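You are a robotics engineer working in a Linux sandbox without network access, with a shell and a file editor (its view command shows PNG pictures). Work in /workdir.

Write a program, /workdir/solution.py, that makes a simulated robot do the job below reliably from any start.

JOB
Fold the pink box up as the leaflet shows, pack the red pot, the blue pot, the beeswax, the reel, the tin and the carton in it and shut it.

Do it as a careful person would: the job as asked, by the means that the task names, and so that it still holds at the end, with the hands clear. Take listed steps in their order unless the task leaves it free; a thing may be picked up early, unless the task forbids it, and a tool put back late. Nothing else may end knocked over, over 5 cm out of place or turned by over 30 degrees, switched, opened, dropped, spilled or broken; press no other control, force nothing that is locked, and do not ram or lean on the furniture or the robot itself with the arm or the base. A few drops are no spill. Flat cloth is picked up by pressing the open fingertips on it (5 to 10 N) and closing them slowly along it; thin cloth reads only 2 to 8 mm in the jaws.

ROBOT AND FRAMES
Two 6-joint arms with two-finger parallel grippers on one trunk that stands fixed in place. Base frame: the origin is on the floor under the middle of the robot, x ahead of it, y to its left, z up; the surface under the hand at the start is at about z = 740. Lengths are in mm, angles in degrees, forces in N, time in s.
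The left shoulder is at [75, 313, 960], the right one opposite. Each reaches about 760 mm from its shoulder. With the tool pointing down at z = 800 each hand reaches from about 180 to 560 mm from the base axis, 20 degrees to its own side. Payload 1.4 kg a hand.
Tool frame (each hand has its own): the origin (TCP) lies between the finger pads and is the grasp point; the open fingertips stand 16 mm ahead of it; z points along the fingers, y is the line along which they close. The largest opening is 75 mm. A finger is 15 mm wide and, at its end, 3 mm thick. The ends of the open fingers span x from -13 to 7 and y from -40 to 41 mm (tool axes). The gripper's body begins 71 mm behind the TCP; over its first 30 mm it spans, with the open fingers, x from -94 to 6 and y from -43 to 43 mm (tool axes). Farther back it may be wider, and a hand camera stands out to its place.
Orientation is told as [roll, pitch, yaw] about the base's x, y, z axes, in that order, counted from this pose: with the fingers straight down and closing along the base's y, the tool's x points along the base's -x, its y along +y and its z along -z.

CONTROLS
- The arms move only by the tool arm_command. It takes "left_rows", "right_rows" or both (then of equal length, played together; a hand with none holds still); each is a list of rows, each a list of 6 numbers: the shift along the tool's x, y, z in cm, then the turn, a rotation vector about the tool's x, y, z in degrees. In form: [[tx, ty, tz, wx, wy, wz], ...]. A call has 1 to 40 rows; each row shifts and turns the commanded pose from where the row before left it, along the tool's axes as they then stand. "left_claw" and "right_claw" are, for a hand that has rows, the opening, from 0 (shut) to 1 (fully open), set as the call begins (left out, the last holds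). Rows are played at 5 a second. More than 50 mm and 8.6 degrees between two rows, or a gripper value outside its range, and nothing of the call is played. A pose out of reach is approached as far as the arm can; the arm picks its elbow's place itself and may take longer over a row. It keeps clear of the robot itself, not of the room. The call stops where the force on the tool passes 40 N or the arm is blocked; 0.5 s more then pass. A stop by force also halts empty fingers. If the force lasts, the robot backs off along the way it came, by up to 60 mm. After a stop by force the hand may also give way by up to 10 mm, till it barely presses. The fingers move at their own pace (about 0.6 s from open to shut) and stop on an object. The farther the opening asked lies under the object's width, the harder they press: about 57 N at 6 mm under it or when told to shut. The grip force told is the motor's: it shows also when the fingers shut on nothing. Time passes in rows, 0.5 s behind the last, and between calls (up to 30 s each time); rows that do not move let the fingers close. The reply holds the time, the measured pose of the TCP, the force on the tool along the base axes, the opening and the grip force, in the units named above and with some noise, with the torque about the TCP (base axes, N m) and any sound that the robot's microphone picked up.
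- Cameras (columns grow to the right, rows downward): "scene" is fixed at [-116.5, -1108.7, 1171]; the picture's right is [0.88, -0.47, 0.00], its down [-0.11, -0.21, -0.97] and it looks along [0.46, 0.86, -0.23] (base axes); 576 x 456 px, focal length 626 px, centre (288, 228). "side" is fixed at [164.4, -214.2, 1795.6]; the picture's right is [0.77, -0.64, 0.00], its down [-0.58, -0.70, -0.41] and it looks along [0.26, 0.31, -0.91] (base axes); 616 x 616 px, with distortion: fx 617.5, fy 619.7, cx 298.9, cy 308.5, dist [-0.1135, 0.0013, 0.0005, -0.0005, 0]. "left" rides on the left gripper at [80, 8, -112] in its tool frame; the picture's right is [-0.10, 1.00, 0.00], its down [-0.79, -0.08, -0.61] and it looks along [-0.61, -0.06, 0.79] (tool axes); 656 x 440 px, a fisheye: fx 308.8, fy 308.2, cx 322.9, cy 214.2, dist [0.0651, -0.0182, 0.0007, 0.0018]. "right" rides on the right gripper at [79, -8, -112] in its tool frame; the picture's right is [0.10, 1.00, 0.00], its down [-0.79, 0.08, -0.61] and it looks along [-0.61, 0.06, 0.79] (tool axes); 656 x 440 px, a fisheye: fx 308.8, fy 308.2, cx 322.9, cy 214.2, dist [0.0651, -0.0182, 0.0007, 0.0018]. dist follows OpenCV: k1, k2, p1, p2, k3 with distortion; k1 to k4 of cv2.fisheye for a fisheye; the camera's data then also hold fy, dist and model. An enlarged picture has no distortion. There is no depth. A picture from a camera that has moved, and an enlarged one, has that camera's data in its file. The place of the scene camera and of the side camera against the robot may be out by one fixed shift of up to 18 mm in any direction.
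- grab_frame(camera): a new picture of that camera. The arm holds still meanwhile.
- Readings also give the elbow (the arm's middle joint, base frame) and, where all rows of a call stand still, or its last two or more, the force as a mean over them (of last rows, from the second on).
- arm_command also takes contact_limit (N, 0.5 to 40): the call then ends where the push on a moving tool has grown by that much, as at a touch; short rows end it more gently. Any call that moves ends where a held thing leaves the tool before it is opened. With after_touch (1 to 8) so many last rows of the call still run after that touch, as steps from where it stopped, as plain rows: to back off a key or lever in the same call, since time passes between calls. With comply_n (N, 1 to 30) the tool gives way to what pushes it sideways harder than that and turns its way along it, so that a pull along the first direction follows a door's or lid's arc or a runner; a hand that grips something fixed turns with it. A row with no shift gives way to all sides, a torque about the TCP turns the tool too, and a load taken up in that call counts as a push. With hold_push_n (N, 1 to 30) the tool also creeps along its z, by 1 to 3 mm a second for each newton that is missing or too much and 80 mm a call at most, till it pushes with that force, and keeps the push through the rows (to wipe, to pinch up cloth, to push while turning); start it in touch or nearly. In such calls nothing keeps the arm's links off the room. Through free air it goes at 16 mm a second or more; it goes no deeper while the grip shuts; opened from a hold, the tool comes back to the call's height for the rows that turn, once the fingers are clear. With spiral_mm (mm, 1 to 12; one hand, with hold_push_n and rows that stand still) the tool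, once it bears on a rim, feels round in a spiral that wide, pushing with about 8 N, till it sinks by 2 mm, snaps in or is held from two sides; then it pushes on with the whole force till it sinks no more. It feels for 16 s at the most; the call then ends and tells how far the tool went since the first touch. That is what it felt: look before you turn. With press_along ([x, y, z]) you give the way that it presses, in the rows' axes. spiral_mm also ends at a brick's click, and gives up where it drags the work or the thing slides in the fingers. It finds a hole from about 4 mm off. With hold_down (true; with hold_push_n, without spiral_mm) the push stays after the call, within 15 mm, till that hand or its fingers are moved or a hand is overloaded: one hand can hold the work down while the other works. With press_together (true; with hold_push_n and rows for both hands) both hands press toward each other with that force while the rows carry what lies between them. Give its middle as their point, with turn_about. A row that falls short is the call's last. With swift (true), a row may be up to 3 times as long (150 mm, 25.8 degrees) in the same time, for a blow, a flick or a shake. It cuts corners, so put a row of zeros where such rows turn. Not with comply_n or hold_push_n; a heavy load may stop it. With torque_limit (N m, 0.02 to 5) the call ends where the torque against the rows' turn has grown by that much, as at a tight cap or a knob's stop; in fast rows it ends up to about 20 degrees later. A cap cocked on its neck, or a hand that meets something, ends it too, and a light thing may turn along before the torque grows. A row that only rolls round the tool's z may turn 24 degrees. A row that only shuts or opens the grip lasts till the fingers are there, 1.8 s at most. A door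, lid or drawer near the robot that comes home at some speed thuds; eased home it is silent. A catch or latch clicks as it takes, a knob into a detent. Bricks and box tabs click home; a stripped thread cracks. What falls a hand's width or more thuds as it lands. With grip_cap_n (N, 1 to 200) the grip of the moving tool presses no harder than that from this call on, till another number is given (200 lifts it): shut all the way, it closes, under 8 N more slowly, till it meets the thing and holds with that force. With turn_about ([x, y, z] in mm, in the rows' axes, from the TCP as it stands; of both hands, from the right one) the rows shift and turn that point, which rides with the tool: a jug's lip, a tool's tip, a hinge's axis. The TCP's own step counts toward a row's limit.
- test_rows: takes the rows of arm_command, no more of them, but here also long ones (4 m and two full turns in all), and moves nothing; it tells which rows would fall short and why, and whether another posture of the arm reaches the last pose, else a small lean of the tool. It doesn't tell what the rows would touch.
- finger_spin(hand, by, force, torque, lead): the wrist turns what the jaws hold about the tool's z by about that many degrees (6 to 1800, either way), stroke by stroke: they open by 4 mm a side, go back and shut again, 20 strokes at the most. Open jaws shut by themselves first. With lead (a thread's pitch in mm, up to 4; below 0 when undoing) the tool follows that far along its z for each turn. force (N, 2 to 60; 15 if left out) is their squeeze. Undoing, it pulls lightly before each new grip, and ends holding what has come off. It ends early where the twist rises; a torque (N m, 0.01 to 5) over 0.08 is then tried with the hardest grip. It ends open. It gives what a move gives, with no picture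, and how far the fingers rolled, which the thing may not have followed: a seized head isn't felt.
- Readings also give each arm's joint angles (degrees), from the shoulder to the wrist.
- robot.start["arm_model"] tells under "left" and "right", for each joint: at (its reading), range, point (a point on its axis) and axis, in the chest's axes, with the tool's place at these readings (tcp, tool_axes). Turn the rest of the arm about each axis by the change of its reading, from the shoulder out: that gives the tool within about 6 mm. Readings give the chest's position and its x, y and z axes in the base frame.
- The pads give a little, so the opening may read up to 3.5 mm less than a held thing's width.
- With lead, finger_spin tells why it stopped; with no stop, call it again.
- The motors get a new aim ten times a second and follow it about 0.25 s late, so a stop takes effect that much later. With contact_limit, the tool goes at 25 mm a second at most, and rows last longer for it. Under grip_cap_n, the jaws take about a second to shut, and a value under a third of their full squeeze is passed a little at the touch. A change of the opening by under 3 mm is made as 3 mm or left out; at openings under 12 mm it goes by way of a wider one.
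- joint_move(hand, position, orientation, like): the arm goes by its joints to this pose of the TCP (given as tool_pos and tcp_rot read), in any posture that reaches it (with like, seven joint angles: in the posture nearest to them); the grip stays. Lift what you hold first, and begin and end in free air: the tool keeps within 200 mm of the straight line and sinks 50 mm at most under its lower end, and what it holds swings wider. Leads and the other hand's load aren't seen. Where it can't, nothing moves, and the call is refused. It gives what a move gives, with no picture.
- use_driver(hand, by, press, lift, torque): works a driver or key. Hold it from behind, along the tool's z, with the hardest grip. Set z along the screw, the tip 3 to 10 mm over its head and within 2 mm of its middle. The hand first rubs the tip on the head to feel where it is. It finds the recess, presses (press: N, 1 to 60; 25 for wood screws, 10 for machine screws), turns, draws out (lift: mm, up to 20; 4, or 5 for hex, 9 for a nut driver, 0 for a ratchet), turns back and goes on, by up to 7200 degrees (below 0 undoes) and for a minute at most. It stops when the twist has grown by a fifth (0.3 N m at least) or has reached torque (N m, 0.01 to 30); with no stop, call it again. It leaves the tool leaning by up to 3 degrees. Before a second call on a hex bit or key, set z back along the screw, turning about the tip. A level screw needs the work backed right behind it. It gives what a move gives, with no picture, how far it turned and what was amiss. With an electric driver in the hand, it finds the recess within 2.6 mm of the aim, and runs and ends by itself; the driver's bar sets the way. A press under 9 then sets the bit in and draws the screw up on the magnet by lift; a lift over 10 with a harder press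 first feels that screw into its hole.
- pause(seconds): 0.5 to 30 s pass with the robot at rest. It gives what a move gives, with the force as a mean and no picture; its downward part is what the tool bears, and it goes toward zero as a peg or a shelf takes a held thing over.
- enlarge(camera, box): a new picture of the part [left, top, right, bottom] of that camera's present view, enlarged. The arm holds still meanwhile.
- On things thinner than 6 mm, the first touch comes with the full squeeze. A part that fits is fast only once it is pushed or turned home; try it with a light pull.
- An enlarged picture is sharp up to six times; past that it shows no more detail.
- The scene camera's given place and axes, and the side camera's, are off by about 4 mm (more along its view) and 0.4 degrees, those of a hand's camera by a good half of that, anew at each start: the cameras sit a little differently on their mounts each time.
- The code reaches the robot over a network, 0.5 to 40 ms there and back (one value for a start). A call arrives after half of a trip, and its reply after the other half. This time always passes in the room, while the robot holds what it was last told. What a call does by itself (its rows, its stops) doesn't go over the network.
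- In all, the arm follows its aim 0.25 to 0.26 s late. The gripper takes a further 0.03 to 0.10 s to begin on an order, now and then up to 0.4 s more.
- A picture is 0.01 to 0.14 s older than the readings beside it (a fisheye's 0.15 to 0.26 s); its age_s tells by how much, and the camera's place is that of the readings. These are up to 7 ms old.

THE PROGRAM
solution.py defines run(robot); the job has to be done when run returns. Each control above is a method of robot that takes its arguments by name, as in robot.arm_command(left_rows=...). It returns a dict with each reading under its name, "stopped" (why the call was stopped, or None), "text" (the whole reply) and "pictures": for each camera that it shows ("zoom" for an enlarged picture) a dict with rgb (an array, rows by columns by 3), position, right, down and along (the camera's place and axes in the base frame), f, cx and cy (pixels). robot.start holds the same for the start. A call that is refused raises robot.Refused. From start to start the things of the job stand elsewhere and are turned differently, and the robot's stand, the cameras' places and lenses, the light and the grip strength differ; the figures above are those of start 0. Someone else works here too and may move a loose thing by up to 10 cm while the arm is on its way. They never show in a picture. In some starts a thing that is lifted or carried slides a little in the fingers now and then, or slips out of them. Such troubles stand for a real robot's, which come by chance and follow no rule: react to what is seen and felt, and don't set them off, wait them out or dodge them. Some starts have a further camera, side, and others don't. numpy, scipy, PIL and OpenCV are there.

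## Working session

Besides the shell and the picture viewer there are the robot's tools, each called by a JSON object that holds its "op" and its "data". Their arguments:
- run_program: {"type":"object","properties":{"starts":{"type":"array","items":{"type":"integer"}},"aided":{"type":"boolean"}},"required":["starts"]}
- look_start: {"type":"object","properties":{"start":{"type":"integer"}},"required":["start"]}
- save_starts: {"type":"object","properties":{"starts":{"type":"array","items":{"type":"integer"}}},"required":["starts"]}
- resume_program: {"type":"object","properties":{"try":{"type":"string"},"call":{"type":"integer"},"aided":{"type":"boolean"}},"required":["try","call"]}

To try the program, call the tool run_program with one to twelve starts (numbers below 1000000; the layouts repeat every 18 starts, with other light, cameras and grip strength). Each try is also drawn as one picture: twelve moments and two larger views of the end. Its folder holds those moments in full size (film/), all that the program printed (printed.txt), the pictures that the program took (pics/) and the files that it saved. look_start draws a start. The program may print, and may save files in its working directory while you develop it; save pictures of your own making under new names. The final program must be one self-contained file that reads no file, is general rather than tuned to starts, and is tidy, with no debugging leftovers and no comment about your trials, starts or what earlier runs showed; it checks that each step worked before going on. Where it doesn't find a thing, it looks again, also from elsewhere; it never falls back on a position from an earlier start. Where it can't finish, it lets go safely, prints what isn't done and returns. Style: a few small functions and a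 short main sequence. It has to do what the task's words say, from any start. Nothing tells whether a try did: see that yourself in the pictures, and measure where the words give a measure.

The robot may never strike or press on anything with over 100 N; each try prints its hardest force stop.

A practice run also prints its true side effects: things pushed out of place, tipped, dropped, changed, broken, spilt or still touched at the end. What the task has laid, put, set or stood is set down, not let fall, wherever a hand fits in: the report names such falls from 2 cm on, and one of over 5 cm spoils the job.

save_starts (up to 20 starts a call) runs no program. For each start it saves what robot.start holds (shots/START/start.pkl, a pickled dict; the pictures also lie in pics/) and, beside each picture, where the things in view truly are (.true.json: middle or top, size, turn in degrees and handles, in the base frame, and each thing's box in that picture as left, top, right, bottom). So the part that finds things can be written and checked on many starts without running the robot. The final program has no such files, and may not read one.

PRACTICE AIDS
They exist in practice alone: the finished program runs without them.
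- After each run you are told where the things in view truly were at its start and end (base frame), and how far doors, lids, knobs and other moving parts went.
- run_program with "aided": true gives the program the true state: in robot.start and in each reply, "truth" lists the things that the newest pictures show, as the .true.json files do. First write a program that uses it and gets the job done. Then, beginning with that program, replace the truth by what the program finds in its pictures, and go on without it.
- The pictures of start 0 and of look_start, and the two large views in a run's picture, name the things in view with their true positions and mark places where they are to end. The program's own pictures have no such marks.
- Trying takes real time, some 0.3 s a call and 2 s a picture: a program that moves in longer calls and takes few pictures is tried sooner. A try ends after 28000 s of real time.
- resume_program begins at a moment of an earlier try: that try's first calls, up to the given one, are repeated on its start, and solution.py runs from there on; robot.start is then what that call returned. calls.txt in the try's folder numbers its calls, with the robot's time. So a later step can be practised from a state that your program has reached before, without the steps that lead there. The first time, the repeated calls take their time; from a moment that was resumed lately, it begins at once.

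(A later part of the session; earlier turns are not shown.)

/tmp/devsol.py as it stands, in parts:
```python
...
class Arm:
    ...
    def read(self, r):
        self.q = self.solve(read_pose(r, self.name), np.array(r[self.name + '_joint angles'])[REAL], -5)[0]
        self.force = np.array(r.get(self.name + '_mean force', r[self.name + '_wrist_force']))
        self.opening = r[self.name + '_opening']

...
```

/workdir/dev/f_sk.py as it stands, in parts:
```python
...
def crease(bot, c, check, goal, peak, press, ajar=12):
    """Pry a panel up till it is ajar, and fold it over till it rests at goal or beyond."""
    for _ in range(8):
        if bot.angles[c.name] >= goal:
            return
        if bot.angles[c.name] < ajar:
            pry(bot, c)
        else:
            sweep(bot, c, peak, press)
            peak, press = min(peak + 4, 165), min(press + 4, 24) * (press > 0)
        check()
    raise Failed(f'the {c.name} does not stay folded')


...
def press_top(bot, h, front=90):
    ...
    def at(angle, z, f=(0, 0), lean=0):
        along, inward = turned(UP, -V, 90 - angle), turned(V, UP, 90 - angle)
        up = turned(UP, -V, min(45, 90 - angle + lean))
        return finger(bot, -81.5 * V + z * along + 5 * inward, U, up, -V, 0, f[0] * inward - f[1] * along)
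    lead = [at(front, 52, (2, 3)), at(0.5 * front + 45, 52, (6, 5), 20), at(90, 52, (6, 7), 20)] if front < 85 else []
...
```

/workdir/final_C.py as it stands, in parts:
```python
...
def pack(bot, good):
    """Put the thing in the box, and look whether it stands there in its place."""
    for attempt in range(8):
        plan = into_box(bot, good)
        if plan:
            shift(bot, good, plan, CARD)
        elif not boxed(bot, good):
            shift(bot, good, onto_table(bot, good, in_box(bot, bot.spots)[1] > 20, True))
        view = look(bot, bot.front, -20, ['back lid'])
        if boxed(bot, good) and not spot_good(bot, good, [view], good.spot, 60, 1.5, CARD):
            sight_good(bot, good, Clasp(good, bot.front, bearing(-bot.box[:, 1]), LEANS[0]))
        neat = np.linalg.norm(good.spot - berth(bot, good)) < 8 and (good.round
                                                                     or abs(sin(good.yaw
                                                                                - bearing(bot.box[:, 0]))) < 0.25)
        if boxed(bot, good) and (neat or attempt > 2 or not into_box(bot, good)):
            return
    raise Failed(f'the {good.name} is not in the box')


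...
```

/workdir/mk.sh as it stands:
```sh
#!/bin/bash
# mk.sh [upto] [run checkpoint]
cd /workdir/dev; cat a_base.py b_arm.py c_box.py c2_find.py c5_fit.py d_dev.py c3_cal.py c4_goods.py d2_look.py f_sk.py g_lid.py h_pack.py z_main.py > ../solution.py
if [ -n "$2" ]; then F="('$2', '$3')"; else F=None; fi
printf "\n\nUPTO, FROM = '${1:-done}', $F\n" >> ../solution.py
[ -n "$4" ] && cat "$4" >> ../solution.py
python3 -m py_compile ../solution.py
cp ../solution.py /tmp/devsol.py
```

```bash
cd /workdir; python3 - <<'E'
p='dev/f_sk.py'; s=open(p).read()
s=s.replace("z * along + 5 * inward, U, up","z * along + (7.5 - lean / 7) * inward, U, up")
s=s.replace('''    for _ in range(8):
        if bot.angles[c.name] >= goal:
            return''','''    for attempt in range(8):
        if bot.angles[c.name] >= goal - 2 * max(0, attempt - 3):
            return''')
open(p,'w').write(s)
E
./mk.sh; cat sm.py; cat dev/g_lid.py
```

```text
import sys,re,glob
# sm.py run : one line per start
for d in sorted(glob.glob(f'/workdir/runs/{sys.argv[1]}_*'),key=lambda d:int(d.split('start')[1])):
    L=open(d+'/log.txt').read().splitlines(); out=[]; n=0; st=0
    for l in L:
        if l.startswith('   look') or l.startswith('calibrated'): n+=1
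        if 'stop:' in l and 'left the tool' not in l: st+=1
        if l.startswith('CHECKPOINT'):
            w=l.split()
            if w[1] not in ('raised','wings','cleared'): out.append(f'{w[1]}:{w[2]}/{n}'+('!'*st)); n=st=0
        if 'juts' in l: out.append('j%.1f'%float(l.split()[-1]))
        if l.startswith('FAILED'): out.append(l)
    last=[l for l in L if l.startswith('   look')][-1:]
    print(d.split('/')[-1],' '.join(out),'|',last[0][8:] if last else '')


# The back wall and the lid

def grip_front(bot):
    """Hold the box by its front wall."""
    h = bot.front
    at = lambda z, f=0: finger(bot, np.array([0, -78.5, z]), V, UP, near(bot), 0, -f * UP)
    reach(bot, h, at(100), 28)
    move(bot, h, [at(60), at(27)], step=15)
    move(bot, h, at(27), 0, hold=3)
    move(bot, h, at(27, 6))
    bot.held = h, at(27, 6)[1]
    report(bot, 'gripped', bot.box, [h])


def free_front(bot):
    h = bot.front
    at = lambda z: finger(bot, np.array([0, -78.5, z]), V, UP, near(bot))
    bot.held = None
    move(bot, h, at(27), 28, hold=2)
    move(bot, h, [at(62), finger(bot, np.array([0, -140, 70]), V, turned(UP, -V, 20), near(bot))], step=20)


def steer(bot, goals, more, tries=3):
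    """Go to waypoints against loads that are only roughly known; `more` gathers the push that makes up the lag."""
    for _ in range(tries):
        bot.go(step=8, **{h: (T, push + more[h]) for h, (T, push) in goals.items()})
        late = [bot.arms[h] for h, (T, _) in goals.items() if gap(bot.arms[h].now, T)[0] > 1.8]
        for arm in late:
            push = more[arm.name] + 0.7 * np.linalg.solve(arm.give(arm.aim), arm.aim - arm.q)
            more[arm.name] = push * min(1, 30 / gap(arm.command(arm.aim, 0, push), arm.chain(arm.aim)[0])[0])
        if not late:
            break
    report(bot, f'  steer {_}', bot.box, list(goals))


def on_lid(back, lid, s, off=0.0):
    """The point s along the lid and off its outside, at these angles of the back wall and the lid."""
    return apply(panel_poses({'back': back, 'lid': lid})['lid'], [0, 129.5 + s, -off])


def behind_lid(bot, tip, slope, f=0.0):
    """A waypoint for the shut fingers that push the lid up from below, the lid standing at slope."""
    side = turned(V, near(bot), np.clip(95 - slope, 0, 20))
    return finger(bot, tip, side, turned(UP, side, np.clip(150 - slope, 0, 62)), near(bot), 0, f * turned(UP, -V, slope))


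def lid_path(bot, slope=0):
    """Waypoints that push the lid up from the slope it has."""
    steps = ((24, 14, 140), (36, 21, 130), (48, 27, 125), (60, 32, 115), (70, 36, 100), (82, 34, 75))
    return [behind_lid(bot, on_lid(b, l, s), b + l, b / 40) for b, l, s in steps if b + l > slope]


def push_lid(bot):
    """Push the lid up from behind, and the back wall with it. To get under a low lid, the tray is tipped forward."""
    h, back, lid, grip = bot.back, bot.angles['back'], bot.angles['lid'], bot.arms[bot.front].goal
    low, longer = on_lid(back, lid, 153)[2] < 60, 30 * (bot.angles['flap'] < 30)
    tipped = [about(apply(bot.box, -83 * V), a * bot.box[:3, 0]) @ grip for a in (0, 8, 16, 24)]
    if low:
        move(bot, bot.front, tipped, hold=1)
        report(bot, 'tipped', bot.box)
        back, lid = 20, 0
    reach(bot, h, behind_lid(bot, np.array([0, 335 + longer, 110]), 0), 0)
    move(bot, h, [behind_lid(bot, on_lid(back, lid, s, 18), back + lid) for s in (195 + longer, 125)], step=12)
    if low:
        report(bot, 'under', bot.box)
        move(bot, bot.front, tipped[::-1] + [(grip, bot.held[1])])
        report(bot, 'set down', bot.box)
    move(bot, h, lid_path(bot, back + lid), step=12, hold=1)
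    report(bot, 'upright', bot.box)


def raise_back(bot):
    """While one hand holds the front wall, the other folds the back wall up, till it keeps the lid off the table."""
    for _ in range(4):
        park(bot, bot.back)
        look(bot, bot.front, 0, ['back lid'], near(bot), 230)
        look(bot, bot.front, -20, [])
        if bot.angles['back'] > 25:
            bot.hands = [bot.front]
            return
        grip_front(bot)
        push_lid(bot)
        down = [T for T, _ in lid_path(bot)[-2:0:-1]]
        move(bot, bot.back, down + [behind_lid(bot, np.array([0, 320, 110]), 40)], step=15)
        park(bot, bot.back)
        free_front(bot)
    raise Failed('the back wall does not stand')


def lay_on_lid(bot):
    """Press the lid down and hold it, so that the table backs it; the tray tips up meanwhile."""
    back, lid = bot.angles['back'], bot.angles['lid']
    arc = [on_lid(back, lid, 12, -70)] + [on_lid(back * t, lid * t, 12, -off) for t, off in ((1, 12), (1, 3), (0.7, 3), (0.45, 3))]
    hold(bot, bot.front, 142, arc=arc)
    bot.angles.update(back=0.0, lid=0.0)


def set_upright(bot):
    """Lift the lid by its flap till the box stands on its tray again."""
    def at(back, lift=0):
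        T = panel_poses({'back': back, 'lid': back / 12, 'flap': bot.angles['flap']})['flap']
        return finger(bot, apply(T, [0, 300 + lift, CARD / 2]), T[:3, 2], turned(T[:3, 1], near(bot), 14), near(bot))[0]

    h = bot.back
    reach(bot, h, at(0, 50), 26)
    move(bot, h, at(0), step=15)
    move(bot, h, at(0), 0, hold=3)
    report(bot, 'flap held', bot.box, [h])
    let_go(bot, bot.front)
    report(bot, 'let go', bot.box, [h])
    move(bot, h, [at(back) for back in range(4, 37, 4)], step=15, hold=1)
    report(bot, 'lifted', bot.box, [h])
    move(bot, h, at(36), 26, hold=2)
    move(bot, h, at(36, 55), step=20)
    report(bot, 'freed', bot.box, [h])
    bot.angles.update(back=36.0, lid=3.0)


def fold_lid_edges(bot):
    """Fold the lid's wings and its flap."""
    h = bot.back
    check = lambda: look(bot, h, 265, ['wing+', 'wing-'])
    lay_on_lid(bot)
    check()
    for s in -near(bot)[0] * np.array([1, -1]):
        c = Crease(named('wing', s), h, (72.2 * s, 235), s * U, 40, V, 44, (0, 12) if s == near(bot)[0] else (5, 0))
        crease(bot, c, check, 88, 163, 12, 18)
    c = Crease('flap', h, (14 * near(bot)[0], 283), V, 39.6, near(bot), 38)
    crease(bot, c, lambda: look(bot, h, 300, ['flap'], near(bot)), 48, 112, 0)
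    checkpoint(bot, 'flap')
    set_upright(bot)
    raise_back(bot)


def astride(bot, slope, back, press=2.5, stop=0.0, off=0.0):
    """A waypoint with one finger on the lid and the other behind the back wall."""
    heel = apply(panel_poses({'back': back})['back'], [0, 81.5 + 39, 0])
    toe = min((on_lid(back, slope - back, s) for s in range(55, 90)), key=lambda p: abs(np.linalg.norm(p - heel) - 76))
    line = unit(toe - heel)
    up = np.cross(line, U)
    return finger(bot, heel + off * up, line, up, near(bot), -37.5, press * turned(UP, -V, slope) - stop * V)


def ahead(bot, v, z, force=(0, 0, 0), lean=42):
    """A waypoint for the shut fingers that lean in from the front."""
    return finger(bot, np.array([0, v, z]), V, turned(UP, -V, lean), near(bot), 0, force)


def lag(bot, h, way):
    """How far the hand stands behind this waypoint, along the box."""
    return (apply(bot.arms[h].now, TIP * UP) - apply(way[0], TIP * UP)) @ bot.box[:3, 1]


def clamp(bot, steps):
    """Clamp the box between the two hands; gives the back hand's shift against the model."""
    front = lambda f: ahead(bot, -85.2, 30, f * V)
    move(bot, bot.front, [ahead(bot, -140, 35), front(0.7)], 0, step=15)
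    for slope, back, f, off in steps:
        way = astride(bot, slope, back, 2.4, f, off)
        bot.go(step=8, hold=1, **{bot.back: way, bot.front: front(f + 0.7)}, **claw(bot.back, 75))
        report(bot, 'clamp', bot.box)
    bot.box = bot.box @ pose(lag(bot, bot.front, front(0)) * V)
    return pose(lag(bot, bot.back, astride(bot, slope, back)) * bot.box[:3, 1])


def tuck_flap(bot, shift, deeper):
    """Lead the flap down behind the front wall while the other hand lowers the lid; False if the lid sticks."""
    h, guide, box, more = bot.back, bot.front, bot.box, dict.fromkeys(HANDS, NO_PUSH)

    def backing(slope, press=2.6, stop=0.0):
        T, push = astride(bot, slope, 90, press, stop)
        return shift @ box @ inv(bot.box) @ T, push

    steer(bot, {h: backing(154), guide: ahead(bot, -91, 30)}, more)
    move(bot, guide, [ahead(bot, -135, 35), ahead(bot, -125, 97, lean=-3)], step=15)
    easy = bot.arms[h].force[2]
    for slope, v, z, lean, f in ((154, -106, 97, -3, 0), (155, -94, 94, -3, 1), (155, -85, 91, 0, 2), (155, -77, 87, 10, 3), (156, -70, 81, 22, 3.5),
                                 (159, -69, 74, 32, 3.5), (163, -69, 66, 40, 3), (167, -71, 58, 42, 3), (170, -73, 55, 42, 2.5), (173, -82, 60, 42, 0)):
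        tip = ahead(bot, v + deeper * (v > -75), z + 1.5 * deeper, f * V, lean)
        steer(bot, {h: backing(slope, 2.6 + 0.3 * f * (slope < 158), 0.9 * f), guide: tip}, more)
        bot.box = box @ pose(lag(bot, h, backing(slope)) * V)
        stuck = bot.arms[h].now[2, 3] > backing(slope)[0][2, 3] + 7 or bot.arms[h].force[2] > easy + 6
        if stuck:
            move(bot, h, backing(152), step=8)
            break
    move(bot, guide, [ahead(bot, -130, 85), ahead(bot, -150, 115)], step=15)
    report(bot, 'left', bot.box)
    return not stuck


def flap_juts(bot):
    """How far the flap shows beyond the line of the front wall's foot, which is taken from the wall's bare end."""
    h = bot.front
    reach(bot, h, finger(bot, np.array([0, -112, 110]), V, turned(UP, near(bot), 8), near(bot)), 75, hold=2)
    pic = bot.picture(h)
    keep(bot, 'flap', h, pic)
    X, rgb = overhead(pic, pose(TABLE * UP) @ inv(bot.box) @ bot.arms[h].eye(), (0, -85), 95, 0.5)
    u, card = X[:, 0, 0] * near(bot)[0], cv2.morphologyEx(np.uint8(pink(rgb)), cv2.MORPH_OPEN, np.ones((3, 3)))[:, 90:]
    edge, end = card.argmax(1) * 0.5, u[card[:, :130].any(1)].max()
    middle = np.abs(u - end + 80) < 35
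    line = np.polyval(np.polyfit(u[middle], edge[middle], 1), u)
    print('   juts', keep.n, np.median((edge - line)[np.abs(u - end + 9) < 5]))
    return np.median((edge - line)[np.abs(u - end + 9) < 5])


def shut_lid(bot):
    """Bring the lid over, tuck its flap in, press it home and see that it stays."""
    h = bot.back
    grip_front(bot)
    push_lid(bot)
    free_front(bot)
    steps = ((135, 70, 0, 10), (135, 70, 0, 0), (142, 82, 1.5, 0), (148, 90, 3, 0), (154, 90, 3, 0))
    for deeper in (0, 2, 4, -1, 3):
        if tuck_flap(bot, clamp(bot, steps), deeper) and flap_juts(bot) < 3.5:
            break
        move(bot, h, astride(bot, 154, 86), step=8)
        steps = steps[-1:]
    else:
        raise Failed('the flap does not go in')
    for press, stop in ((7, 1), (11, 2)):
        move(bot, h, astride(bot, 181, 89, press, stop), hold=1)
        report(bot, f'push {press}', bot.box, [h])
    move(bot, h, [pose(bot.box[:3, :3] @ d) @ bot.arms[h].now for d in (3 * V + 4 * UP, 40 * V + 50 * UP, 150 * V + 90 * UP)], step=15)
    report(bot, 'off', bot.box, [h])
    park(bot, h)
    bot.angles.update(back=88, lid=93, flap=87)
    look(bot, bot.front, 0, ['lid'], near(bot), 230)
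    if bot.angles['lid'] < 72:
        raise Failed('the lid does not stay shut')
```

{"op": "run_program", "data": {"starts": [145,146,151,152,153,154,155,156,157,158,159,160], "aided": true}}

```text
start 145: the program ran to its end; ended at 1398 s after 717 calls; force stops 0; side effects: none; picture: runs/136_start145/film.png
truly, at the start (base frame, mm): pink box middle [385.0, -34.0, 741.0], turned -15.0 degrees; red pot middle [639.0, 81.0, 751.0], turned -147.0 degrees; pink box inside top [386.0, -32.0, 743.0], turned -15.0 degrees; blue pot middle [632.0, -15.0, 751.0], turned 95.0 degrees; beeswax middle [605.0, -109.0, 749.0], turned 114.0 degrees; reel middle [597.0, 172.0, 750.0], turned -11.0 degrees; tin middle [530.0, -170.0, 749.0], turned 162.0 degrees; carton middle [640.0, -225.0, 750.0], turned 173.0 degrees; pink box left back ear middle [316.0, 94.0, 741.0], turned to 0.0 degrees (shut 90.0, open 0.0); pink box left lid wing middle [352.0, 192.0, 741.0], turned to 0.0 degrees (shut 90.0, open 0.0); pink box back wall middle [413.0, 68.0, 741.0], turned to -0.0 degrees (shut 90.0, open 0.0); pink box left side middle [288.0, -8.0, 741.0], turned to -0.0 degrees (shut 90.0, open 0.0); pink box left front ear middle [260.0, -111.0, 741.0], turned to -0.0 degrees (shut 90.0, open 0.0); pink box wall top middle [351.0, -162.0, 741.0], turned to -0.0 degrees (shut 90.0, open 0.0); pink box inner wall middle [344.0, -188.0, 741.0], turned to 0.0 degrees (shut 90.0, open 0.0); pink box front wall middle [358.0, -136.0, 741.0], turned to -0.0 degrees (shut 90.0, open 0.0)
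truly, at the end (base frame, mm): pink box middle [383.0, -38.0, 741.0], turned -3.0 degrees; red pot middle [417.0, 14.0, 754.0], turned -145.0 degrees; pink box inside top [383.0, -36.0, 743.0], turned -3.0 degrees; blue pot middle [357.0, 16.0, 754.0], turned 156.0 degrees; beeswax middle [351.0, -26.0, 752.0], turned -179.0 degrees; reel middle [408.0, -29.0, 753.0], turned -52.0 degrees; tin middle [418.0, -77.0, 752.0], turned -124.0 degrees; carton middle [357.0, -68.0, 753.0], turned -3.0 degrees; pink box lid middle [383.0, -31.0, 786.0], turned to 94.8 degrees (shut 90.0, open 0.0); pink box left lid wing middle [312.0, -30.0, 768.0], turned to 93.4 degrees (shut 90.0, open 0.0); pink box left side middle [306.0, -34.0, 766.0], turned to 89.7 degrees (shut 90.0, open 0.0); pink box wall top middle [379.0, -116.0, 790.0], turned to 86.7 degrees (shut 90.0, open 0.0); pink box left back ear middle [337.0, 43.0, 766.0], turned to 89.8 degrees (shut 90.0, open 0.0); pink box left front ear middle [331.0, -114.0, 766.0], turned to 89.6 degrees (shut 90.0, open 0.0); pink box inner wall middle [379.0, -113.0, 766.0], turned to 92.7 degrees (shut 90.0, open 0.0); pink box back wall middle [387.0, 45.0, 766.0], turned to 87.6 degrees (shut 90.0, open 0.0)
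truly, parts that move: pink box left back ear turns from 90 (shut) to 0 (open) degrees: 0 at the start, -74.5 to 172.1 on the way, 89.8 at the end; pink box left lid wing turns from 90 (shut) to 0 (open) degrees: 0 at the start, 0 to 172 on the way, 93.4 at the end; pink box back wall turns from 90 (shut) to 0 (open) degrees: -0 at the start, -0.4 to 90.6 on the way, 87.6 at the end; pink box left side turns from 90 (shut) to 0 (open) degrees: -0 at the start, -0 to 160.4 on the way, 89.7 at the end; pink box left front ear turns from 90 (shut) to 0 (open) degrees: -0 at the start, -74.6 to 172.1 on the way, 89.6 at the end; pink box wall top turns from 90 (shut) to 0 (open) degrees: -0 at the start, -0 to 97.6 on the way, 86.7 at the end; pink box inner wall turns from 90 (shut) to 0 (open) degrees: 0 at the start, 0 to 110 on the way, 92.7 at the end; pink box front wall turns from 90 (shut) to 0 (open) degrees: -0 at the start, -0.2 to 91.2 on the way, 89.4 at the end

start 146: the program ran to its end; ended at 1448 s after 742 calls; force stops 0; side effects: none; picture: runs/136_start146/film.png
truly, at the start (base frame, mm): pink box middle [446.0, -51.0, 741.0], turned -13.0 degrees; red pot middle [702.0, 137.0, 751.0], turned 158.0 degrees; pink box inside top [446.0, -49.0, 743.0], turned -13.0 degrees; blue pot middle [625.0, -87.0, 751.0], turned 131.0 degrees; beeswax middle [581.0, -231.0, 749.0], turned 137.0 degrees; reel middle [727.0, -65.0, 750.0], turned 64.0 degrees; tin middle [650.0, -266.0, 749.0], turned -176.0 degrees; carton middle [575.0, -318.0, 750.0], turned 4.0 degrees; pink box left back ear middle [372.0, 74.0, 741.0], turned to 0.0 degrees (shut 90.0, open 0.0); pink box inner wall middle [409.0, -207.0, 741.0], turned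 to 0.0 degrees (shut 90.0, open 0.0); pink box left side middle [348.0, -28.0, 741.0], turned to -0.0 degrees (shut 90.0, open 0.0); pink box left lid wing middle [405.0, 174.0, 741.0], turned to 0.0 degrees (shut 90.0, open 0.0); pink box wall top middle [416.0, -181.0, 741.0], turned to -0.0 degrees (shut 90.0, open 0.0); pink box back wall middle [470.0, 52.0, 741.0], turned to -0.0 degrees (shut 90.0, open 0.0); pink box front wall middle [422.0, -154.0, 741.0], turned to -0.0 degrees (shut 90.0, open 0.0); pink box lid middle [493.0, 150.0, 741.0], turned to 0.0 degrees (shut 90.0, open 0.0)
truly, at the end (base frame, mm): pink box middle [390.0, -34.0, 741.0], turned 1.0 degrees; red pot middle [424.0, 17.0, 754.0], turned 157.0 degrees; pink box inside top [390.0, -32.0, 743.0], turned 1.0 degrees; blue pot middle [361.0, 15.0, 754.0], turned -157.0 degrees; beeswax middle [361.0, -26.0, 752.0], turned -133.0 degrees; reel middle [416.0, -26.0, 753.0], turned 166.0 degrees; tin middle [429.0, -67.0, 752.0], turned -89.0 degrees; carton middle [367.0, -69.0, 753.0], turned -180.0 degrees; pink box lid middle [390.0, -27.0, 786.0], turned to 94.9 degrees (shut 90.0, open 0.0); pink box left lid wing middle [319.0, -31.0, 768.0], turned to 92.9 degrees (shut 90.0, open 0.0); pink box wall top middle [392.0, -112.0, 790.0], turned to 86.1 degrees (shut 90.0, open 0.0); pink box left side middle [313.0, -35.0, 766.0], turned to 89.7 degrees (shut 90.0, open 0.0); pink box left back ear middle [339.0, 43.0, 766.0], turned to 90.0 degrees (shut 90.0, open 0.0); pink box left front ear middle [345.0, -113.0, 766.0], turned to 89.6 degrees (shut 90.0, open 0.0); pink box inner wall middle [392.0, -108.0, 766.0], turned to 93.0 degrees (shut 90.0, open 0.0); pink box lid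 flap middle [392.0, -104.0, 763.0], turned to 84.8 degrees (shut 90.0, open 0.0)
truly, parts that move: pink box left back ear turns from 90 (shut) to 0 (open) degrees: 0 at the start, -75.6 to 172.1 on the way, 90 at the end; pink box inner wall turns from 90 (shut) to 0 (open) degrees: 0 at the start, 0 to 111.1 on the way, 93 at the end; pink box left side turns from 90 (shut) to 0 (open) degrees: -0 at the start, -0 to 160.6 on the way, 89.7 at the end; pink box left lid wing turns from 90 (shut) to 0 (open) degrees: 0 at the start, 0 to 172 on the way, 92.9 at the end; pink box wall top turns from 90 (shut) to 0 (open) degrees: -0 at the start, -0 to 97.8 on the way, 86.1 at the end; pink box back wall turns from 90 (shut) to 0 (open) degrees: -0 at the start, -0.5 to 90.6 on the way, 90.5 at the end; pink box front wall turns from 90 (shut) to 0 (open) degrees: -0 at the start, -0.2 to 90.8 on the way, 89.4 at the end; pink box lid turns from 90 (shut) to 0 (open) degrees: 0 at the start, -0.7 to 94.9 on the way, 94.9 at the end

start 151: the program ran to its end; ended at 1425 s after 728 calls; force stops 0; side effects: none; picture: runs/136_start151/film.png
truly, at the start (base frame, mm): pink box middle [412.0, -73.0, 741.0], turned 14.0 degrees; red pot middle [551.0, 137.0, 751.0], turned 111.0 degrees; pink box inside top [412.0, -72.0, 743.0], turned 14.0 degrees; blue pot middle [646.0, 150.0, 751.0], turned 173.0 degrees; beeswax middle [608.0, -199.0, 749.0], turned 101.0 degrees; reel middle [554.0, 213.0, 750.0], turned -159.0 degrees; tin middle [645.0, -263.0, 749.0], turned -57.0 degrees; carton middle [617.0, -20.0, 750.0], turned -153.0 degrees; pink box left front ear middle [339.0, -201.0, 741.0], turned to -0.0 degrees (shut 90.0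, open 0.0); pink box front wall middle [437.0, -176.0, 741.0], turned to -0.0 degrees (shut 90.0, open 0.0); pink box wall top middle [443.0, -203.0, 741.0], turned to -0.0 degrees (shut 90.0, open 0.0); pink box left side middle [314.0, -97.0, 741.0], turned to -0.0 degrees (shut 90.0, open 0.0); pink box inner wall middle [450.0, -229.0, 741.0], turned to 0.0 degrees (shut 90.0, open 0.0); pink box left lid wing middle [275.0, 109.0, 741.0], turned to 0.0 degrees (shut 90.0, open 0.0); pink box lid middle [363.0, 127.0, 741.0], turned to 0.0 degrees (shut 90.0, open 0.0); pink box lid flap middle [341.0, 220.0, 741.0], turned to 0.0 degrees (shut 90.0, open 0.0)
truly, at the end (base frame, mm): pink box middle [402.0, -38.0, 741.0], turned -2.0 degrees; red pot middle [435.0, 11.0, 754.0], turned 142.0 degrees; pink box inside top [402.0, -36.0, 743.0], turned -2.0 degrees; blue pot middle [373.0, 12.0, 754.0], turned -151.0 degrees; beeswax middle [370.0, -26.0, 752.0], turned 177.0 degrees; reel middle [426.0, -30.0, 753.0], turned -176.0 degrees; tin middle [435.0, -70.0, 752.0], turned 28.0 degrees; carton middle [374.0, -64.0, 753.0], turned -3.0 degrees; pink box lid middle [402.0, -31.0, 786.0], turned to 94.9 degrees (shut 90.0, open 0.0); pink box left lid wing middle [331.0, -30.0, 768.0], turned to 93.5 degrees (shut 90.0, open 0.0); pink box left side middle [325.0, -35.0, 766.0], turned to 89.8 degrees (shut 90.0, open 0.0); pink box wall top middle [399.0, -116.0, 790.0], turned to 88.1 degrees (shut 90.0, open 0.0); pink box left back ear middle [355.0, 43.0, 766.0], turned to 89.4 degrees (shut 90.0, open 0.0); pink box left front ear middle [351.0, -114.0, 766.0], turned to 89.6 degrees (shut 90.0, open 0.0); pink box inner wall middle [399.0, -113.0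, 766.0], turned to 91.0 degrees (shut 90.0, open 0.0); pink box back wall middle [405.0, 45.0, 766.0], turned to 87.5 degrees (shut 90.0, open 0.0)
truly, parts that move: pink box left front ear turns from 90 (shut) to 0 (open) degrees: -0 at the start, -75 to 172.1 on the way, 89.6 at the end; pink box front wall turns from 90 (shut) to 0 (open) degrees: -0 at the start, -0.3 to 90.7 on the way, 89.4 at the end; pink box wall top turns from 90 (shut) to 0 (open) degrees: -0 at the start, -0.5 to 98 on the way, 88.1 at the end; pink box left side turns from 90 (shut) to 0 (open) degrees: -0 at the start, -0 to 160.5 on the way, 89.8 at the end; pink box inner wall turns from 90 (shut) to 0 (open) degrees: 0 at the start, 0 to 106.9 on the way, 91 at the end; pink box left lid wing turns from 90 (shut) to 0 (open) degrees: 0 at the start, 0 to 172 on the way, 93.5 at the end; pink box lid turns from 90 (shut) to 0 (open) degrees: 0 at the start, -0.7 to 94.9 on the way, 94.9 at the end; pink box lid flap turns from 90 (shut) to 0 (open) degrees: 0 at the start, 0 to 112.9 on the way, 84.8 at the end

start 152: the program ran to its end; ended at 1396 s after 738 calls; force stops 0; side effects: none; picture: runs/136_start152/film.png
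truly, at the start (base frame, mm): pink box middle [324.0, 175.0, 741.0], turned 8.0 degrees; red pot middle [560.0, 324.0, 751.0], turned 172.0 degrees; pink box inside top [324.0, 177.0, 743.0], turned 8.0 degrees; blue pot middle [518.0, -55.0, 751.0], turned -170.0 degrees; beeswax middle [541.0, -195.0, 749.0], turned 87.0 degrees; reel middle [422.0, -47.0, 750.0], turned 11.0 degrees; tin middle [593.0, 135.0, 749.0], turned 139.0 degrees; carton middle [611.0, -126.0, 750.0], turned 103.0 degrees; pink box right side middle [424.0, 189.0, 741.0], turned to -0.0 degrees (shut 90.0, open 0.0); pink box front wall middle [338.0, 71.0, 741.0], turned to -0.0 degrees (shut 90.0, open 0.0); pink box back wall middle [309.0, 280.0, 741.0], turned to -0.0 degrees (shut 90.0, open 0.0); pink box right front ear middle [438.0, 83.0, 741.0], turned to -0.0 degrees (shut 90.0, open 0.0); pink box wall top middle [342.0, 44.0, 741.0], turned to -0.0 degrees (shut 90.0, open 0.0); pink box left side middle [224.0, 162.0, 741.0], turned to -0.0 degrees (shut 90.0, open 0.0); pink box right back ear middle [409.0, 293.0, 741.0], turned to 0.0 degrees (shut 90.0, open 0.0); pink box inner wall middle [346.0, 17.0, 741.0], turned to 0.0 degrees (shut 90.0, open 0.0)
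truly, at the end (base frame, mm): pink box middle [389.0, -39.0, 741.0], turned -1.0 degrees; pink box inside top [389.0, -37.0, 743.0], turned -1.0 degrees; blue pot middle [363.0, 11.0, 754.0], turned -110.0 degrees; beeswax middle [359.0, -31.0, 752.0], turned 175.0 degrees; reel middle [416.0, -33.0, 753.0], turned 62.0 degrees; tin middle [424.0, -75.0, 752.0], turned 129.0 degrees; carton middle [366.0, -70.0, 753.0], turned 180.0 degrees; pink box lid middle [389.0, -32.0, 786.0], turned to 94.9 degrees (shut 90.0, open 0.0); pink box left lid wing middle [318.0, -32.0, 768.0], turned to 93.4 degrees (shut 90.0, open 0.0); pink box left side middle [312.0, -37.0, 766.0], turned to 89.7 degrees (shut 90.0, open 0.0); pink box wall top middle [387.0, -117.0, 790.0], turned to 87.0 degrees (shut 90.0, open 0.0); pink box left back ear middle [341.0, 41.0, 766.0], turned to 89.9 degrees (shut 90.0, open 0.0); pink box left front ear middle [340.0, -116.0, 766.0], turned to 89.6 degrees (shut 90.0, open 0.0); pink box back wall middle [391.0, 44.0, 766.0], turned to 87.6 degrees (shut 90.0, open 0.0); pink box inner wall middle [387.0, -113.0, 766.0], turned to 92.3 degrees (shut 90.0, open 0.0); pink box lid flap middle [388.0, -109.0, 763.0], turned to 84.6 degrees (shut 90.0, open 0.0)
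truly, parts that move: pink box right side turns from 90 (shut) to 0 (open) degrees: -0 at the start, -0 to 148.7 on the way, 89.8 at the end; pink box front wall turns from 90 (shut) to 0 (open) degrees: -0 at the start, -0.3 to 90.7 on the way, 89.4 at the end; pink box back wall turns from 90 (shut) to 0 (open) degrees: -0 at the start, -0.8 to 90.5 on the way, 87.6 at the end; pink box right front ear turns from 90 (shut) to 0 (open) degrees: -0 at the start, -36.1 to 172.1 on the way, 89.6 at the end; pink box wall top turns from 90 (shut) to 0 (open) degrees: -0 at the start, -0.8 to 97.4 on the way, 87 at the end; pink box left side turns from 90 (shut) to 0 (open) degrees: -0 at the start, -0 to 160.5 on the way, 89.7 at the end; pink box right back ear turns from 90 (shut) to 0 (open) degrees: 0 at the start, -31.2 to 172.1 on the way, 90.1 at the end; pink box inner wall turns from 90 (shut) to 0 (open) degrees: 0 at the start, 0 to 110.7 on the way, 92.3 at the end

start 153: the program ran to its end; ended at 1490 s after 777 calls; force stops 1, the hardest at 42 N; side effects: none; picture: runs/136_start153/film.png
truly, at the start (base frame, mm): pink box middle [319.0, -103.0, 741.0], turned -27.0 degrees; red pot middle [523.0, 231.0, 751.0], turned -126.0 degrees; pink box inside top [319.0, -102.0, 743.0], turned -27.0 degrees; blue pot middle [585.0, 121.0, 751.0], turned 155.0 degrees; beeswax middle [546.0, -232.0, 749.0], turned -90.0 degrees; reel middle [559.0, -3.0, 750.0], turned 125.0 degrees; tin middle [618.0, -243.0, 749.0], turned -37.0 degrees; carton middle [573.0, -173.0, 750.0], turned 151.0 degrees; pink box left lid wing middle [332.0, 124.0, 741.0], turned to 0.0 degrees (shut 90.0, open 0.0); pink box left back ear middle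 [276.0, 36.0, 741.0], turned to 0.0 degrees (shut 90.0, open 0.0); pink box lid middle [411.0, 81.0, 741.0], turned to 0.0 degrees (shut 90.0, open 0.0); pink box back wall middle [366.0, -9.0, 741.0], turned to -0.0 degrees (shut 90.0, open 0.0); pink box lid flap middle [455.0, 167.0, 741.0], turned to 0.0 degrees (shut 90.0, open 0.0); pink box front wall middle [271.0, -198.0, 741.0], turned to -0.0 degrees (shut 90.0, open 0.0); pink box wall top middle [259.0, -222.0, 741.0], turned to -0.0 degrees (shut 90.0, open 0.0); pink box inner wall middle [247.0, -246.0, 741.0], turned to 0.0 degrees (shut 90.0, open 0.0)
truly, at the end (base frame, mm): pink box middle [394.0, -35.0, 741.0], turned 0.0 degrees; red pot middle [426.0, 15.0, 754.0], turned -105.0 degrees; pink box inside top [394.0, -34.0, 743.0], turned 0.0 degrees; blue pot middle [364.0, 18.0, 754.0], turned 147.0 degrees; beeswax middle [363.0, -26.0, 752.0], turned -5.0 degrees; reel middle [418.0, -29.0, 753.0], turned -122.0 degrees; tin middle [429.0, -74.0, 752.0], turned 46.0 degrees; carton middle [369.0, -67.0, 753.0], turned 179.0 degrees; pink box lid middle [394.0, -28.0, 786.0], turned to 94.8 degrees (shut 90.0, open 0.0); pink box left lid wing middle [323.0, -31.0, 768.0], turned to 93.6 degrees (shut 90.0, open 0.0); pink box wall top middle [394.0, -114.0, 790.0], turned to 82.1 degrees (shut 90.0, open 0.0); pink box left side middle [317.0, -35.0, 766.0], turned to 89.6 degrees (shut 90.0, open 0.0); pink box left back ear middle [344.0, 43.0, 766.0], turned to 89.9 degrees (shut 90.0, open 0.0); pink box left front ear middle [346.0, -114.0, 766.0], turned to 89.6 degrees (shut 90.0, open 0.0); pink box inner wall middle [394.0, -110.0, 767.0], turned to 97.0 degrees (shut 90.0,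 open 0.0); pink box back wall middle [393.0, 47.0, 766.0], turned to 87.6 degrees (shut 90.0, open 0.0)
truly, parts that move: pink box left lid wing turns from 90 (shut) to 0 (open) degrees: 0 at the start, 0 to 172 on the way, 93.6 at the end; pink box left back ear turns from 90 (shut) to 0 (open) degrees: 0 at the start, -71.1 to 172.1 on the way, 89.9 at the end; pink box lid turns from 90 (shut) to 0 (open) degrees: 0 at the start, -0.7 to 94.8 on the way, 94.8 at the end; pink box back wall turns from 90 (shut) to 0 (open) degrees: -0 at the start, -0.5 to 90.5 on the way, 87.6 at the end; pink box lid flap turns from 90 (shut) to 0 (open) degrees: 0 at the start, 0 to 112 on the way, 84.9 at the end; pink box front wall turns from 90 (shut) to 0 (open) degrees: -0 at the start, -0.3 to 91.4 on the way, 89.5 at the end; pink box wall top turns from 90 (shut) to 0 (open) degrees: -0 at the start, -1.8 to 97 on the way, 82.1 at the end; pink box inner wall turns from 90 (shut) to 0 (open) degrees: 0 at the start, 0 to 129.3 on the way, 97 at the end

start 154: the program ran to its end; ended at 1412 s after 722 calls; force stops 0; side effects: none; picture: runs/136_start154/film.png
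truly, at the start (base frame, mm): pink box middle [385.0, -80.0, 741.0], turned 35.0 degrees; red pot middle [520.0, 87.0, 751.0], turned -170.0 degrees; pink box inside top [384.0, -79.0, 743.0], turned 35.0 degrees; blue pot middle [618.0, -32.0, 751.0], turned -13.0 degrees; beeswax middle [597.0, -348.0, 749.0], turned -140.0 degrees; reel middle [644.0, 39.0, 750.0], turned 1.0 degrees; tin middle [636.0, -142.0, 749.0], turned 119.0 degrees; carton middle [597.0, -238.0, 750.0], turned 83.0 degrees; purple t-shirt middle [447.0, 519.0, 765.0], its own corners (two of the hem, then the upper outer ends) [[380.0, 517.0, 742.0], [446.0, 494.0, 767.0], [424.0, 599.0, 741.0], [426.0, 441.0, 741.0]], the middle of its top edge [517.0, 591.0, 741.0], 20% lying open; teal peg bar middle [436.0, -678.0, 753.0], turned -87.0 degrees; pink box left front ear middle [364.0, -226.0, 741.0], turned to -0.0 degrees (shut 90.0, open 0.0); pink box right lid wing middle [338.0, 143.0, 741.0], turned to 0.0 degrees (shut 90.0, open 0.0); pink box lid flap middle [210.0, 166.0, 741.0], turned to 0.0 degrees (shut 90.0, open 0.0); pink peg bar middle [486.0, -682.0, 753.0], turned 88.0 degrees; pink peg bar middle [536.0, -678.0, 753.0], turned -89.0 degrees; pink box left side middle [302.0, -138.0, 741.0], turned to -0.0 degrees (shut 90.0, open 0.0)
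truly, at the end (base frame, mm): pink box middle [401.0, -42.0, 741.0], turned 1.0 degrees; red pot middle [432.0, 9.0, 754.0], turned -161.0 degrees; pink box inside top [401.0, -41.0, 743.0], turned 1.0 degrees; blue pot middle [371.0, 9.0, 754.0], turned 52.0 degrees; beeswax middle [369.0, -31.0, 752.0], turned -45.0 degrees; reel middle [426.0, -33.0, 753.0], turned 5.0 degrees; tin middle [438.0, -73.0, 752.0], turned -168.0 degrees; carton middle [377.0, -73.0, 753.0], turned -179.0 degrees; pink box lid middle [401.0, -35.0, 786.0], turned to 94.9 degrees (shut 90.0, open 0.0); pink box left lid wing middle [330.0, -39.0, 768.0], turned to 93.2 degrees (shut 90.0, open 0.0); pink box wall top middle [402.0, -121.0, 790.0], turned to 86.9 degrees (shut 90.0, open 0.0); pink box left side middle [324.0, -43.0, 766.0], turned to 89.6 degrees (shut 90.0, open 0.0); pink box left back ear middle [350.0, 35.0, 766.0], turned to 89.9 degrees (shut 90.0, open 0.0); pink box left front ear middle [355.0, -121.0, 766.0], turned to 89.6 degrees (shut 90.0, open 0.0); pink box inner wall middle [402.0, -117.0, 766.0], turned to 92.2 degrees (shut 90.0, open 0.0); pink box lid flap middle [402.0, -113.0, 763.0], turned to 84.8 degrees (shut 90.0, open 0.0)
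truly, parts that move: pink box left front ear turns from 90 (shut) to 0 (open) degrees: -0 at the start, -52.1 to 172.1 on the way, 89.6 at the end; pink box right lid wing turns from 90 (shut) to 0 (open) degrees: 0 at the start, 0 to 172 on the way, 94.1 at the end; pink box lid flap turns from 90 (shut) to 0 (open) degrees: 0 at the start, 0 to 118.1 on the way, 84.8 at the end; pink box left side turns from 90 (shut) to 0 (open) degrees: -0 at the start, -0 to 154.2 on the way, 89.6 at the end; pink box lid turns from 90 (shut) to 0 (open) degrees: -0 at the start, -0.6 to 94.9 on the way, 94.9 at the end; pink box back wall turns from 90 (shut) to 0 (open) degrees: -0 at the start, -0.4 to 90.6 on the way, 90.5 at the end; pink box right back ear turns from 90 (shut) to 0 (open) degrees: 0 at the start, -32.5 to 172.1 on the way, 90 at the end; pink box left back ear turns from 90 (shut) to 0 (open) degrees: 0 at the start, -52.1 to 172.1 on the way, 89.9 at the end

start 155: the program ran to its end; ended at 1465 s after 770 calls; force stops 0; side effects: none; picture: runs/136_start155/film.png
truly, at the start (base frame, mm): pink box middle [307.0, 42.0, 741.0], turned -12.0 degrees; red pot middle [547.0, 51.0, 751.0], turned -177.0 degrees; pink box inside top [308.0, 43.0, 743.0], turned -12.0 degrees; blue pot middle [491.0, -21.0, 751.0], turned -96.0 degrees; beeswax middle [432.0, -231.0, 749.0], turned -154.0 degrees; reel middle [560.0, -120.0, 750.0], turned 85.0 degrees; tin middle [303.0, -294.0, 749.0], turned 46.0 degrees; carton middle [479.0, -148.0, 750.0], turned 46.0 degrees; pink box left side middle [209.0, 63.0, 741.0], turned to -0.0 degrees (shut 90.0, open 0.0); pink box back wall middle [330.0, 145.0, 741.0], turned to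 -0.0 degrees (shut 90.0, open 0.0); pink box left back ear middle [232.0, 166.0, 741.0], turned to 0.0 degrees (shut 90.0, open 0.0); pink box front wall middle [285.0, -62.0, 741.0], turned to -0.0 degrees (shut 90.0, open 0.0); pink box left front ear middle [186.0, -42.0, 741.0], turned to -0.0 degrees (shut 90.0, open 0.0); pink box right side middle [406.0, 20.0, 741.0], turned to -0.0 degrees (shut 90.0, open 0.0); pink box wall top middle [279.0, -88.0, 741.0], turned to -0.0 degrees (shut 90.0, open 0.0); pink box inner wall middle [273.0, -115.0, 741.0], turned to 0.0 degrees (shut 90.0, open 0.0)
truly, at the end (base frame, mm): pink box middle [389.0, -38.0, 741.0], turned -2.0 degrees; red pot middle [425.0, 11.0, 754.0], turned -169.0 degrees; pink box inside top [389.0, -36.0, 743.0], turned -2.0 degrees; beeswax middle [359.0, -23.0, 752.0], turned -171.0 degrees; reel middle [414.0, -30.0, 753.0], turned 153.0 degrees; tin middle [423.0, -72.0, 752.0], turned -152.0 degrees; pink box lid middle [389.0, -31.0, 786.0], turned to 94.8 degrees (shut 90.0, open 0.0); pink box left lid wing middle [318.0, -31.0, 768.0], turned to 93.2 degrees (shut 90.0, open 0.0); pink box left side middle [312.0, -35.0, 766.0], turned to 89.6 degrees (shut 90.0, open 0.0); pink box wall top middle [386.0, -116.0, 790.0], turned to 86.5 degrees (shut 90.0, open 0.0); pink box left back ear middle [342.0, 42.0, 766.0], turned to 89.9 degrees (shut 90.0, open 0.0); pink box left front ear middle [339.0, -115.0, 766.0], turned to 89.6 degrees (shut 90.0, open 0.0); pink box back wall middle [392.0, 45.0, 766.0], turned to 87.6 degrees (shut 90.0, open 0.0); pink box inner wall middle [386.0, -113.0, 766.0], turned to 92.6 degrees (shut 90.0, open 0.0); pink box lid flap middle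 [387.0, -108.0, 764.0], turned to 84.9 degrees (shut 90.0, open 0.0); pink box front wall middle [386.0, -120.0, 766.0], turned to 89.4 degrees (shut 90.0, open 0.0)
truly, parts that move: pink box left side turns from 90 (shut) to 0 (open) degrees: -0 at the start, -0 to 160.3 on the way, 89.6 at the end; pink box back wall turns from 90 (shut) to 0 (open) degrees: -0 at the start, -0.7 to 90.6 on the way, 87.6 at the end; pink box left back ear turns from 90 (shut) to 0 (open) degrees: 0 at the start, -73.6 to 172.1 on the way, 89.9 at the end; pink box front wall turns from 90 (shut) to 0 (open) degrees: -0 at the start, -0.3 to 90.7 on the way, 89.4 at the end; pink box left front ear turns from 90 (shut) to 0 (open) degrees: -0 at the start, -73.6 to 172.1 on the way, 89.6 at the end; pink box right side turns from 90 (shut) to 0 (open) degrees: -0 at the start, -0 to 148.8 on the way, 90.7 at the end; pink box wall top turns from 90 (shut) to 0 (open) degrees: -0 at the start, -1.1 to 98 on the way, 86.5 at the end; pink box inner wall turns from 90 (shut) to 0 (open) degrees: 0 at the start, 0 to 110.3 on the way, 92.6 at the end

start 156: the program ran to its end; ended at 1363 s after 707 calls; force stops 0; side effects: none; picture: runs/136_start156/film.png
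truly, at the start (base frame, mm): pink box middle [285.0, -112.0, 741.0], turned -23.0 degrees; red pot middle [505.0, 179.0, 751.0], turned 114.0 degrees; pink box inside top [286.0, -110.0, 743.0], turned -23.0 degrees; blue pot middle [501.0, -157.0, 751.0], turned 128.0 degrees; beeswax middle [439.0, -246.0, 749.0], turned -161.0 degrees; reel middle [536.0, -9.0, 750.0], turned 95.0 degrees; tin middle [536.0, -76.0, 749.0], turned -42.0 degrees; carton middle [546.0, -291.0, 750.0], turned -161.0 degrees; purple t-shirt middle [347.0, 569.0, 765.0], its own corners (two of the hem, then the upper outer ends) [[280.0, 567.0, 742.0], [346.0, 544.0, 767.0], [324.0, 649.0, 741.0], [326.0, 491.0, 741.0]], the middle of its top edge [417.0, 641.0, 741.0], 20% lying open; pink box front wall middle [244.0, -209.0, 741.0], turned to -0.0 degrees (shut 90.0, open 0.0); pink box wall top middle [233.0, -234.0, 741.0], turned to -0.0 degrees (shut 90.0, open 0.0); pink box right side middle [378.0, -151.0, 741.0], turned to -0.0 degrees (shut 90.0, open 0.0); pink box right front ear middle [335.0, -250.0, 741.0], turned to -0.0 degrees (shut 90.0, open 0.0); pink box inner wall middle [222.0, -259.0, 741.0], turned to 0.0 degrees (shut 90.0, open 0.0); pink box left side middle [193.0, -72.0, 741.0], turned to -0.0 degrees (shut 90.0, open 0.0); pink box left front ear middle [151.0, -171.0, 741.0], turned to -0.0 degrees (shut 90.0, open 0.0)
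truly, at the end (base frame, mm): pink box middle [381.0, -48.0, 741.0], turned -2.0 degrees; red pot middle [415.0, 2.0, 754.0], turned 141.0 degrees; pink box inside top [382.0, -46.0, 743.0], turned -2.0 degrees; blue pot middle [355.0, 7.0, 754.0], turned -162.0 degrees; beeswax middle [351.0, -36.0, 752.0], turned -70.0 degrees; reel middle [406.0, -40.0, 753.0], turned 151.0 degrees; tin middle [417.0, -83.0, 752.0], turned 22.0 degrees; carton middle [354.0, -74.0, 753.0], turned -2.0 degrees; pink box lid middle [382.0, -41.0, 786.0], turned to 94.9 degrees (shut 90.0, open 0.0); pink box left lid wing middle [311.0, -40.0, 768.0], turned to 93.5 degrees (shut 90.0, open 0.0); pink box left side middle [305.0, -45.0, 766.0], turned to 89.7 degrees (shut 90.0, open 0.0); pink box wall top middle [379.0, -126.0, 790.0], turned to 86.2 degrees (shut 90.0, open 0.0); pink box left back ear middle [335.0, 32.0, 766.0], turned to 89.9 degrees (shut 90.0, open 0.0); pink box left front ear middle [331.0, -124.0, 766.0], turned to 89.6 degrees (shut 90.0, open 0.0); pink box back wall middle [384.0, 35.0, 766.0], turned to 87.6 degrees (shut 90.0, open 0.0); pink box inner wall middle [379.0, -122.0, 766.0], turned to 92.9 degrees (shut 90.0, open 0.0)
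truly, parts that move: pink box front wall turns from 90 (shut) to 0 (open) degrees: -0 at the start, -0.3 to 90.7 on the way, 89.4 at the end; pink box wall top turns from 90 (shut) to 0 (open) degrees: -0 at the start, -0.9 to 97.3 on the way, 86.2 at the end; pink box right side turns from 90 (shut) to 0 (open) degrees: -0 at the start, -0 to 149.4 on the way, 90.3 at the end; pink box right front ear turns from 90 (shut) to 0 (open) degrees: -0 at the start, -39.3 to 172.1 on the way, 89.6 at the end; pink box inner wall turns from 90 (shut) to 0 (open) degrees: 0 at the start, 0 to 111.4 on the way, 92.9 at the end; pink box left side turns from 90 (shut) to 0 (open) degrees: -0 at the start, -0 to 155.1 on the way, 89.7 at the end; pink box left front ear turns from 90 (shut) to 0 (open) degrees: -0 at the start, -55.2 to 172.1 on the way, 89.6 at the end; pink box left lid wing turns from 90 (shut) to 0 (open) degrees: 0 at the start, 0 to 172 on the way, 93.5 at the end

start 157: the program ran to its end; ended at 1531 s after 771 calls; force stops 0; side effects: none; picture: runs/136_start157/film.png
truly, at the start (base frame, mm): pink box middle [424.0, -62.0, 741.0], turned 14.0 degrees; red pot middle [666.0, 247.0, 751.0], turned 114.0 degrees; pink box inside top [424.0, -61.0, 743.0], turned 14.0 degrees; blue pot middle [684.0, -33.0, 751.0], turned -118.0 degrees; beeswax middle [643.0, -243.0, 749.0], turned -15.0 degrees; reel middle [586.0, 102.0, 750.0], turned -136.0 degrees; tin middle [755.0, -243.0, 749.0], turned -14.0 degrees; carton middle [690.0, -113.0, 750.0], turned -94.0 degrees; pink box left front ear middle [353.0, -191.0, 741.0], turned to -0.0 degrees (shut 90.0, open 0.0); pink box left side middle [327.0, -86.0, 741.0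], turned to -0.0 degrees (shut 90.0, open 0.0); pink box front wall middle [450.0, -165.0, 741.0], turned to -0.0 degrees (shut 90.0, open 0.0); pink box wall top middle [456.0, -191.0, 741.0], turned to -0.0 degrees (shut 90.0, open 0.0); pink box left back ear middle [301.0, 16.0, 741.0], turned to 0.0 degrees (shut 90.0, open 0.0); pink box inner wall middle [463.0, -218.0, 741.0], turned to 0.0 degrees (shut 90.0, open 0.0); pink box lid flap middle [351.0, 231.0, 741.0], turned to 0.0 degrees (shut 90.0, open 0.0); pink box back wall middle [399.0, 40.0, 741.0], turned to -0.0 degrees (shut 90.0, open 0.0)
truly, at the end (base frame, mm): pink box middle [397.0, -43.0, 741.0], turned 3.0 degrees; red pot middle [428.0, 9.0, 754.0], turned 104.0 degrees; pink box inside top [397.0, -41.0, 743.0], turned 3.0 degrees; blue pot middle [368.0, 8.0, 754.0], turned -48.0 degrees; beeswax middle [365.0, -31.0, 752.0], turned 5.0 degrees; reel middle [422.0, -34.0, 753.0], turned -57.0 degrees; tin middle [436.0, -74.0, 752.0], turned 59.0 degrees; carton middle [377.0, -74.0, 753.0], turned 3.0 degrees; pink box lid middle [397.0, -36.0, 786.0], turned to 94.8 degrees (shut 90.0, open 0.0); pink box left lid wing middle [326.0, -42.0, 768.0], turned to 93.9 degrees (shut 90.0, open 0.0); pink box left side middle [321.0, -47.0, 766.0], turned to 90.2 degrees (shut 90.0, open 0.0); pink box wall top middle [401.0, -121.0, 790.0], turned to 86.9 degrees (shut 90.0, open 0.0); pink box left back ear middle [344.0, 33.0, 765.0], turned to 90.0 degrees (shut 90.0, open 0.0); pink box left front ear middle [354.0, -123.0, 765.0], turned to 89.6 degrees (shut 90.0, open 0.0); pink box back wall middle [393.0, 40.0, 766.0], turned to 87.6 degrees (shut 90.0, open 0.0); pink box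 inner wall middle [401.0, -117.0, 766.0], turned to 92.2 degrees (shut 90.0, open 0.0)
truly, parts that move: pink box left front ear turns from 90 (shut) to 0 (open) degrees: -0 at the start, -77.9 to 172.1 on the way, 89.6 at the end; pink box left side turns from 90 (shut) to 0 (open) degrees: -0 at the start, -0 to 161 on the way, 90.2 at the end; pink box front wall turns from 90 (shut) to 0 (open) degrees: -0 at the start, -0.2 to 90.8 on the way, 89.4 at the end; pink box wall top turns from 90 (shut) to 0 (open) degrees: -0 at the start, -0 to 98.2 on the way, 86.9 at the end; pink box left back ear turns from 90 (shut) to 0 (open) degrees: 0 at the start, -77.9 to 172.1 on the way, 90 at the end; pink box inner wall turns from 90 (shut) to 0 (open) degrees: 0 at the start, 0 to 110.5 on the way, 92.2 at the end; pink box lid flap turns from 90 (shut) to 0 (open) degrees: 0 at the start, 0 to 118.2 on the way, 84.9 at the end; pink box back wall turns from 90 (shut) to 0 (open) degrees: -0 at the start, -0.9 to 90.5 on the way, 87.6 at the end

start 158: the program ran to its end; ended at 1371 s after 719 calls; force stops 0; side effects: none; picture: runs/136_start158/film.png
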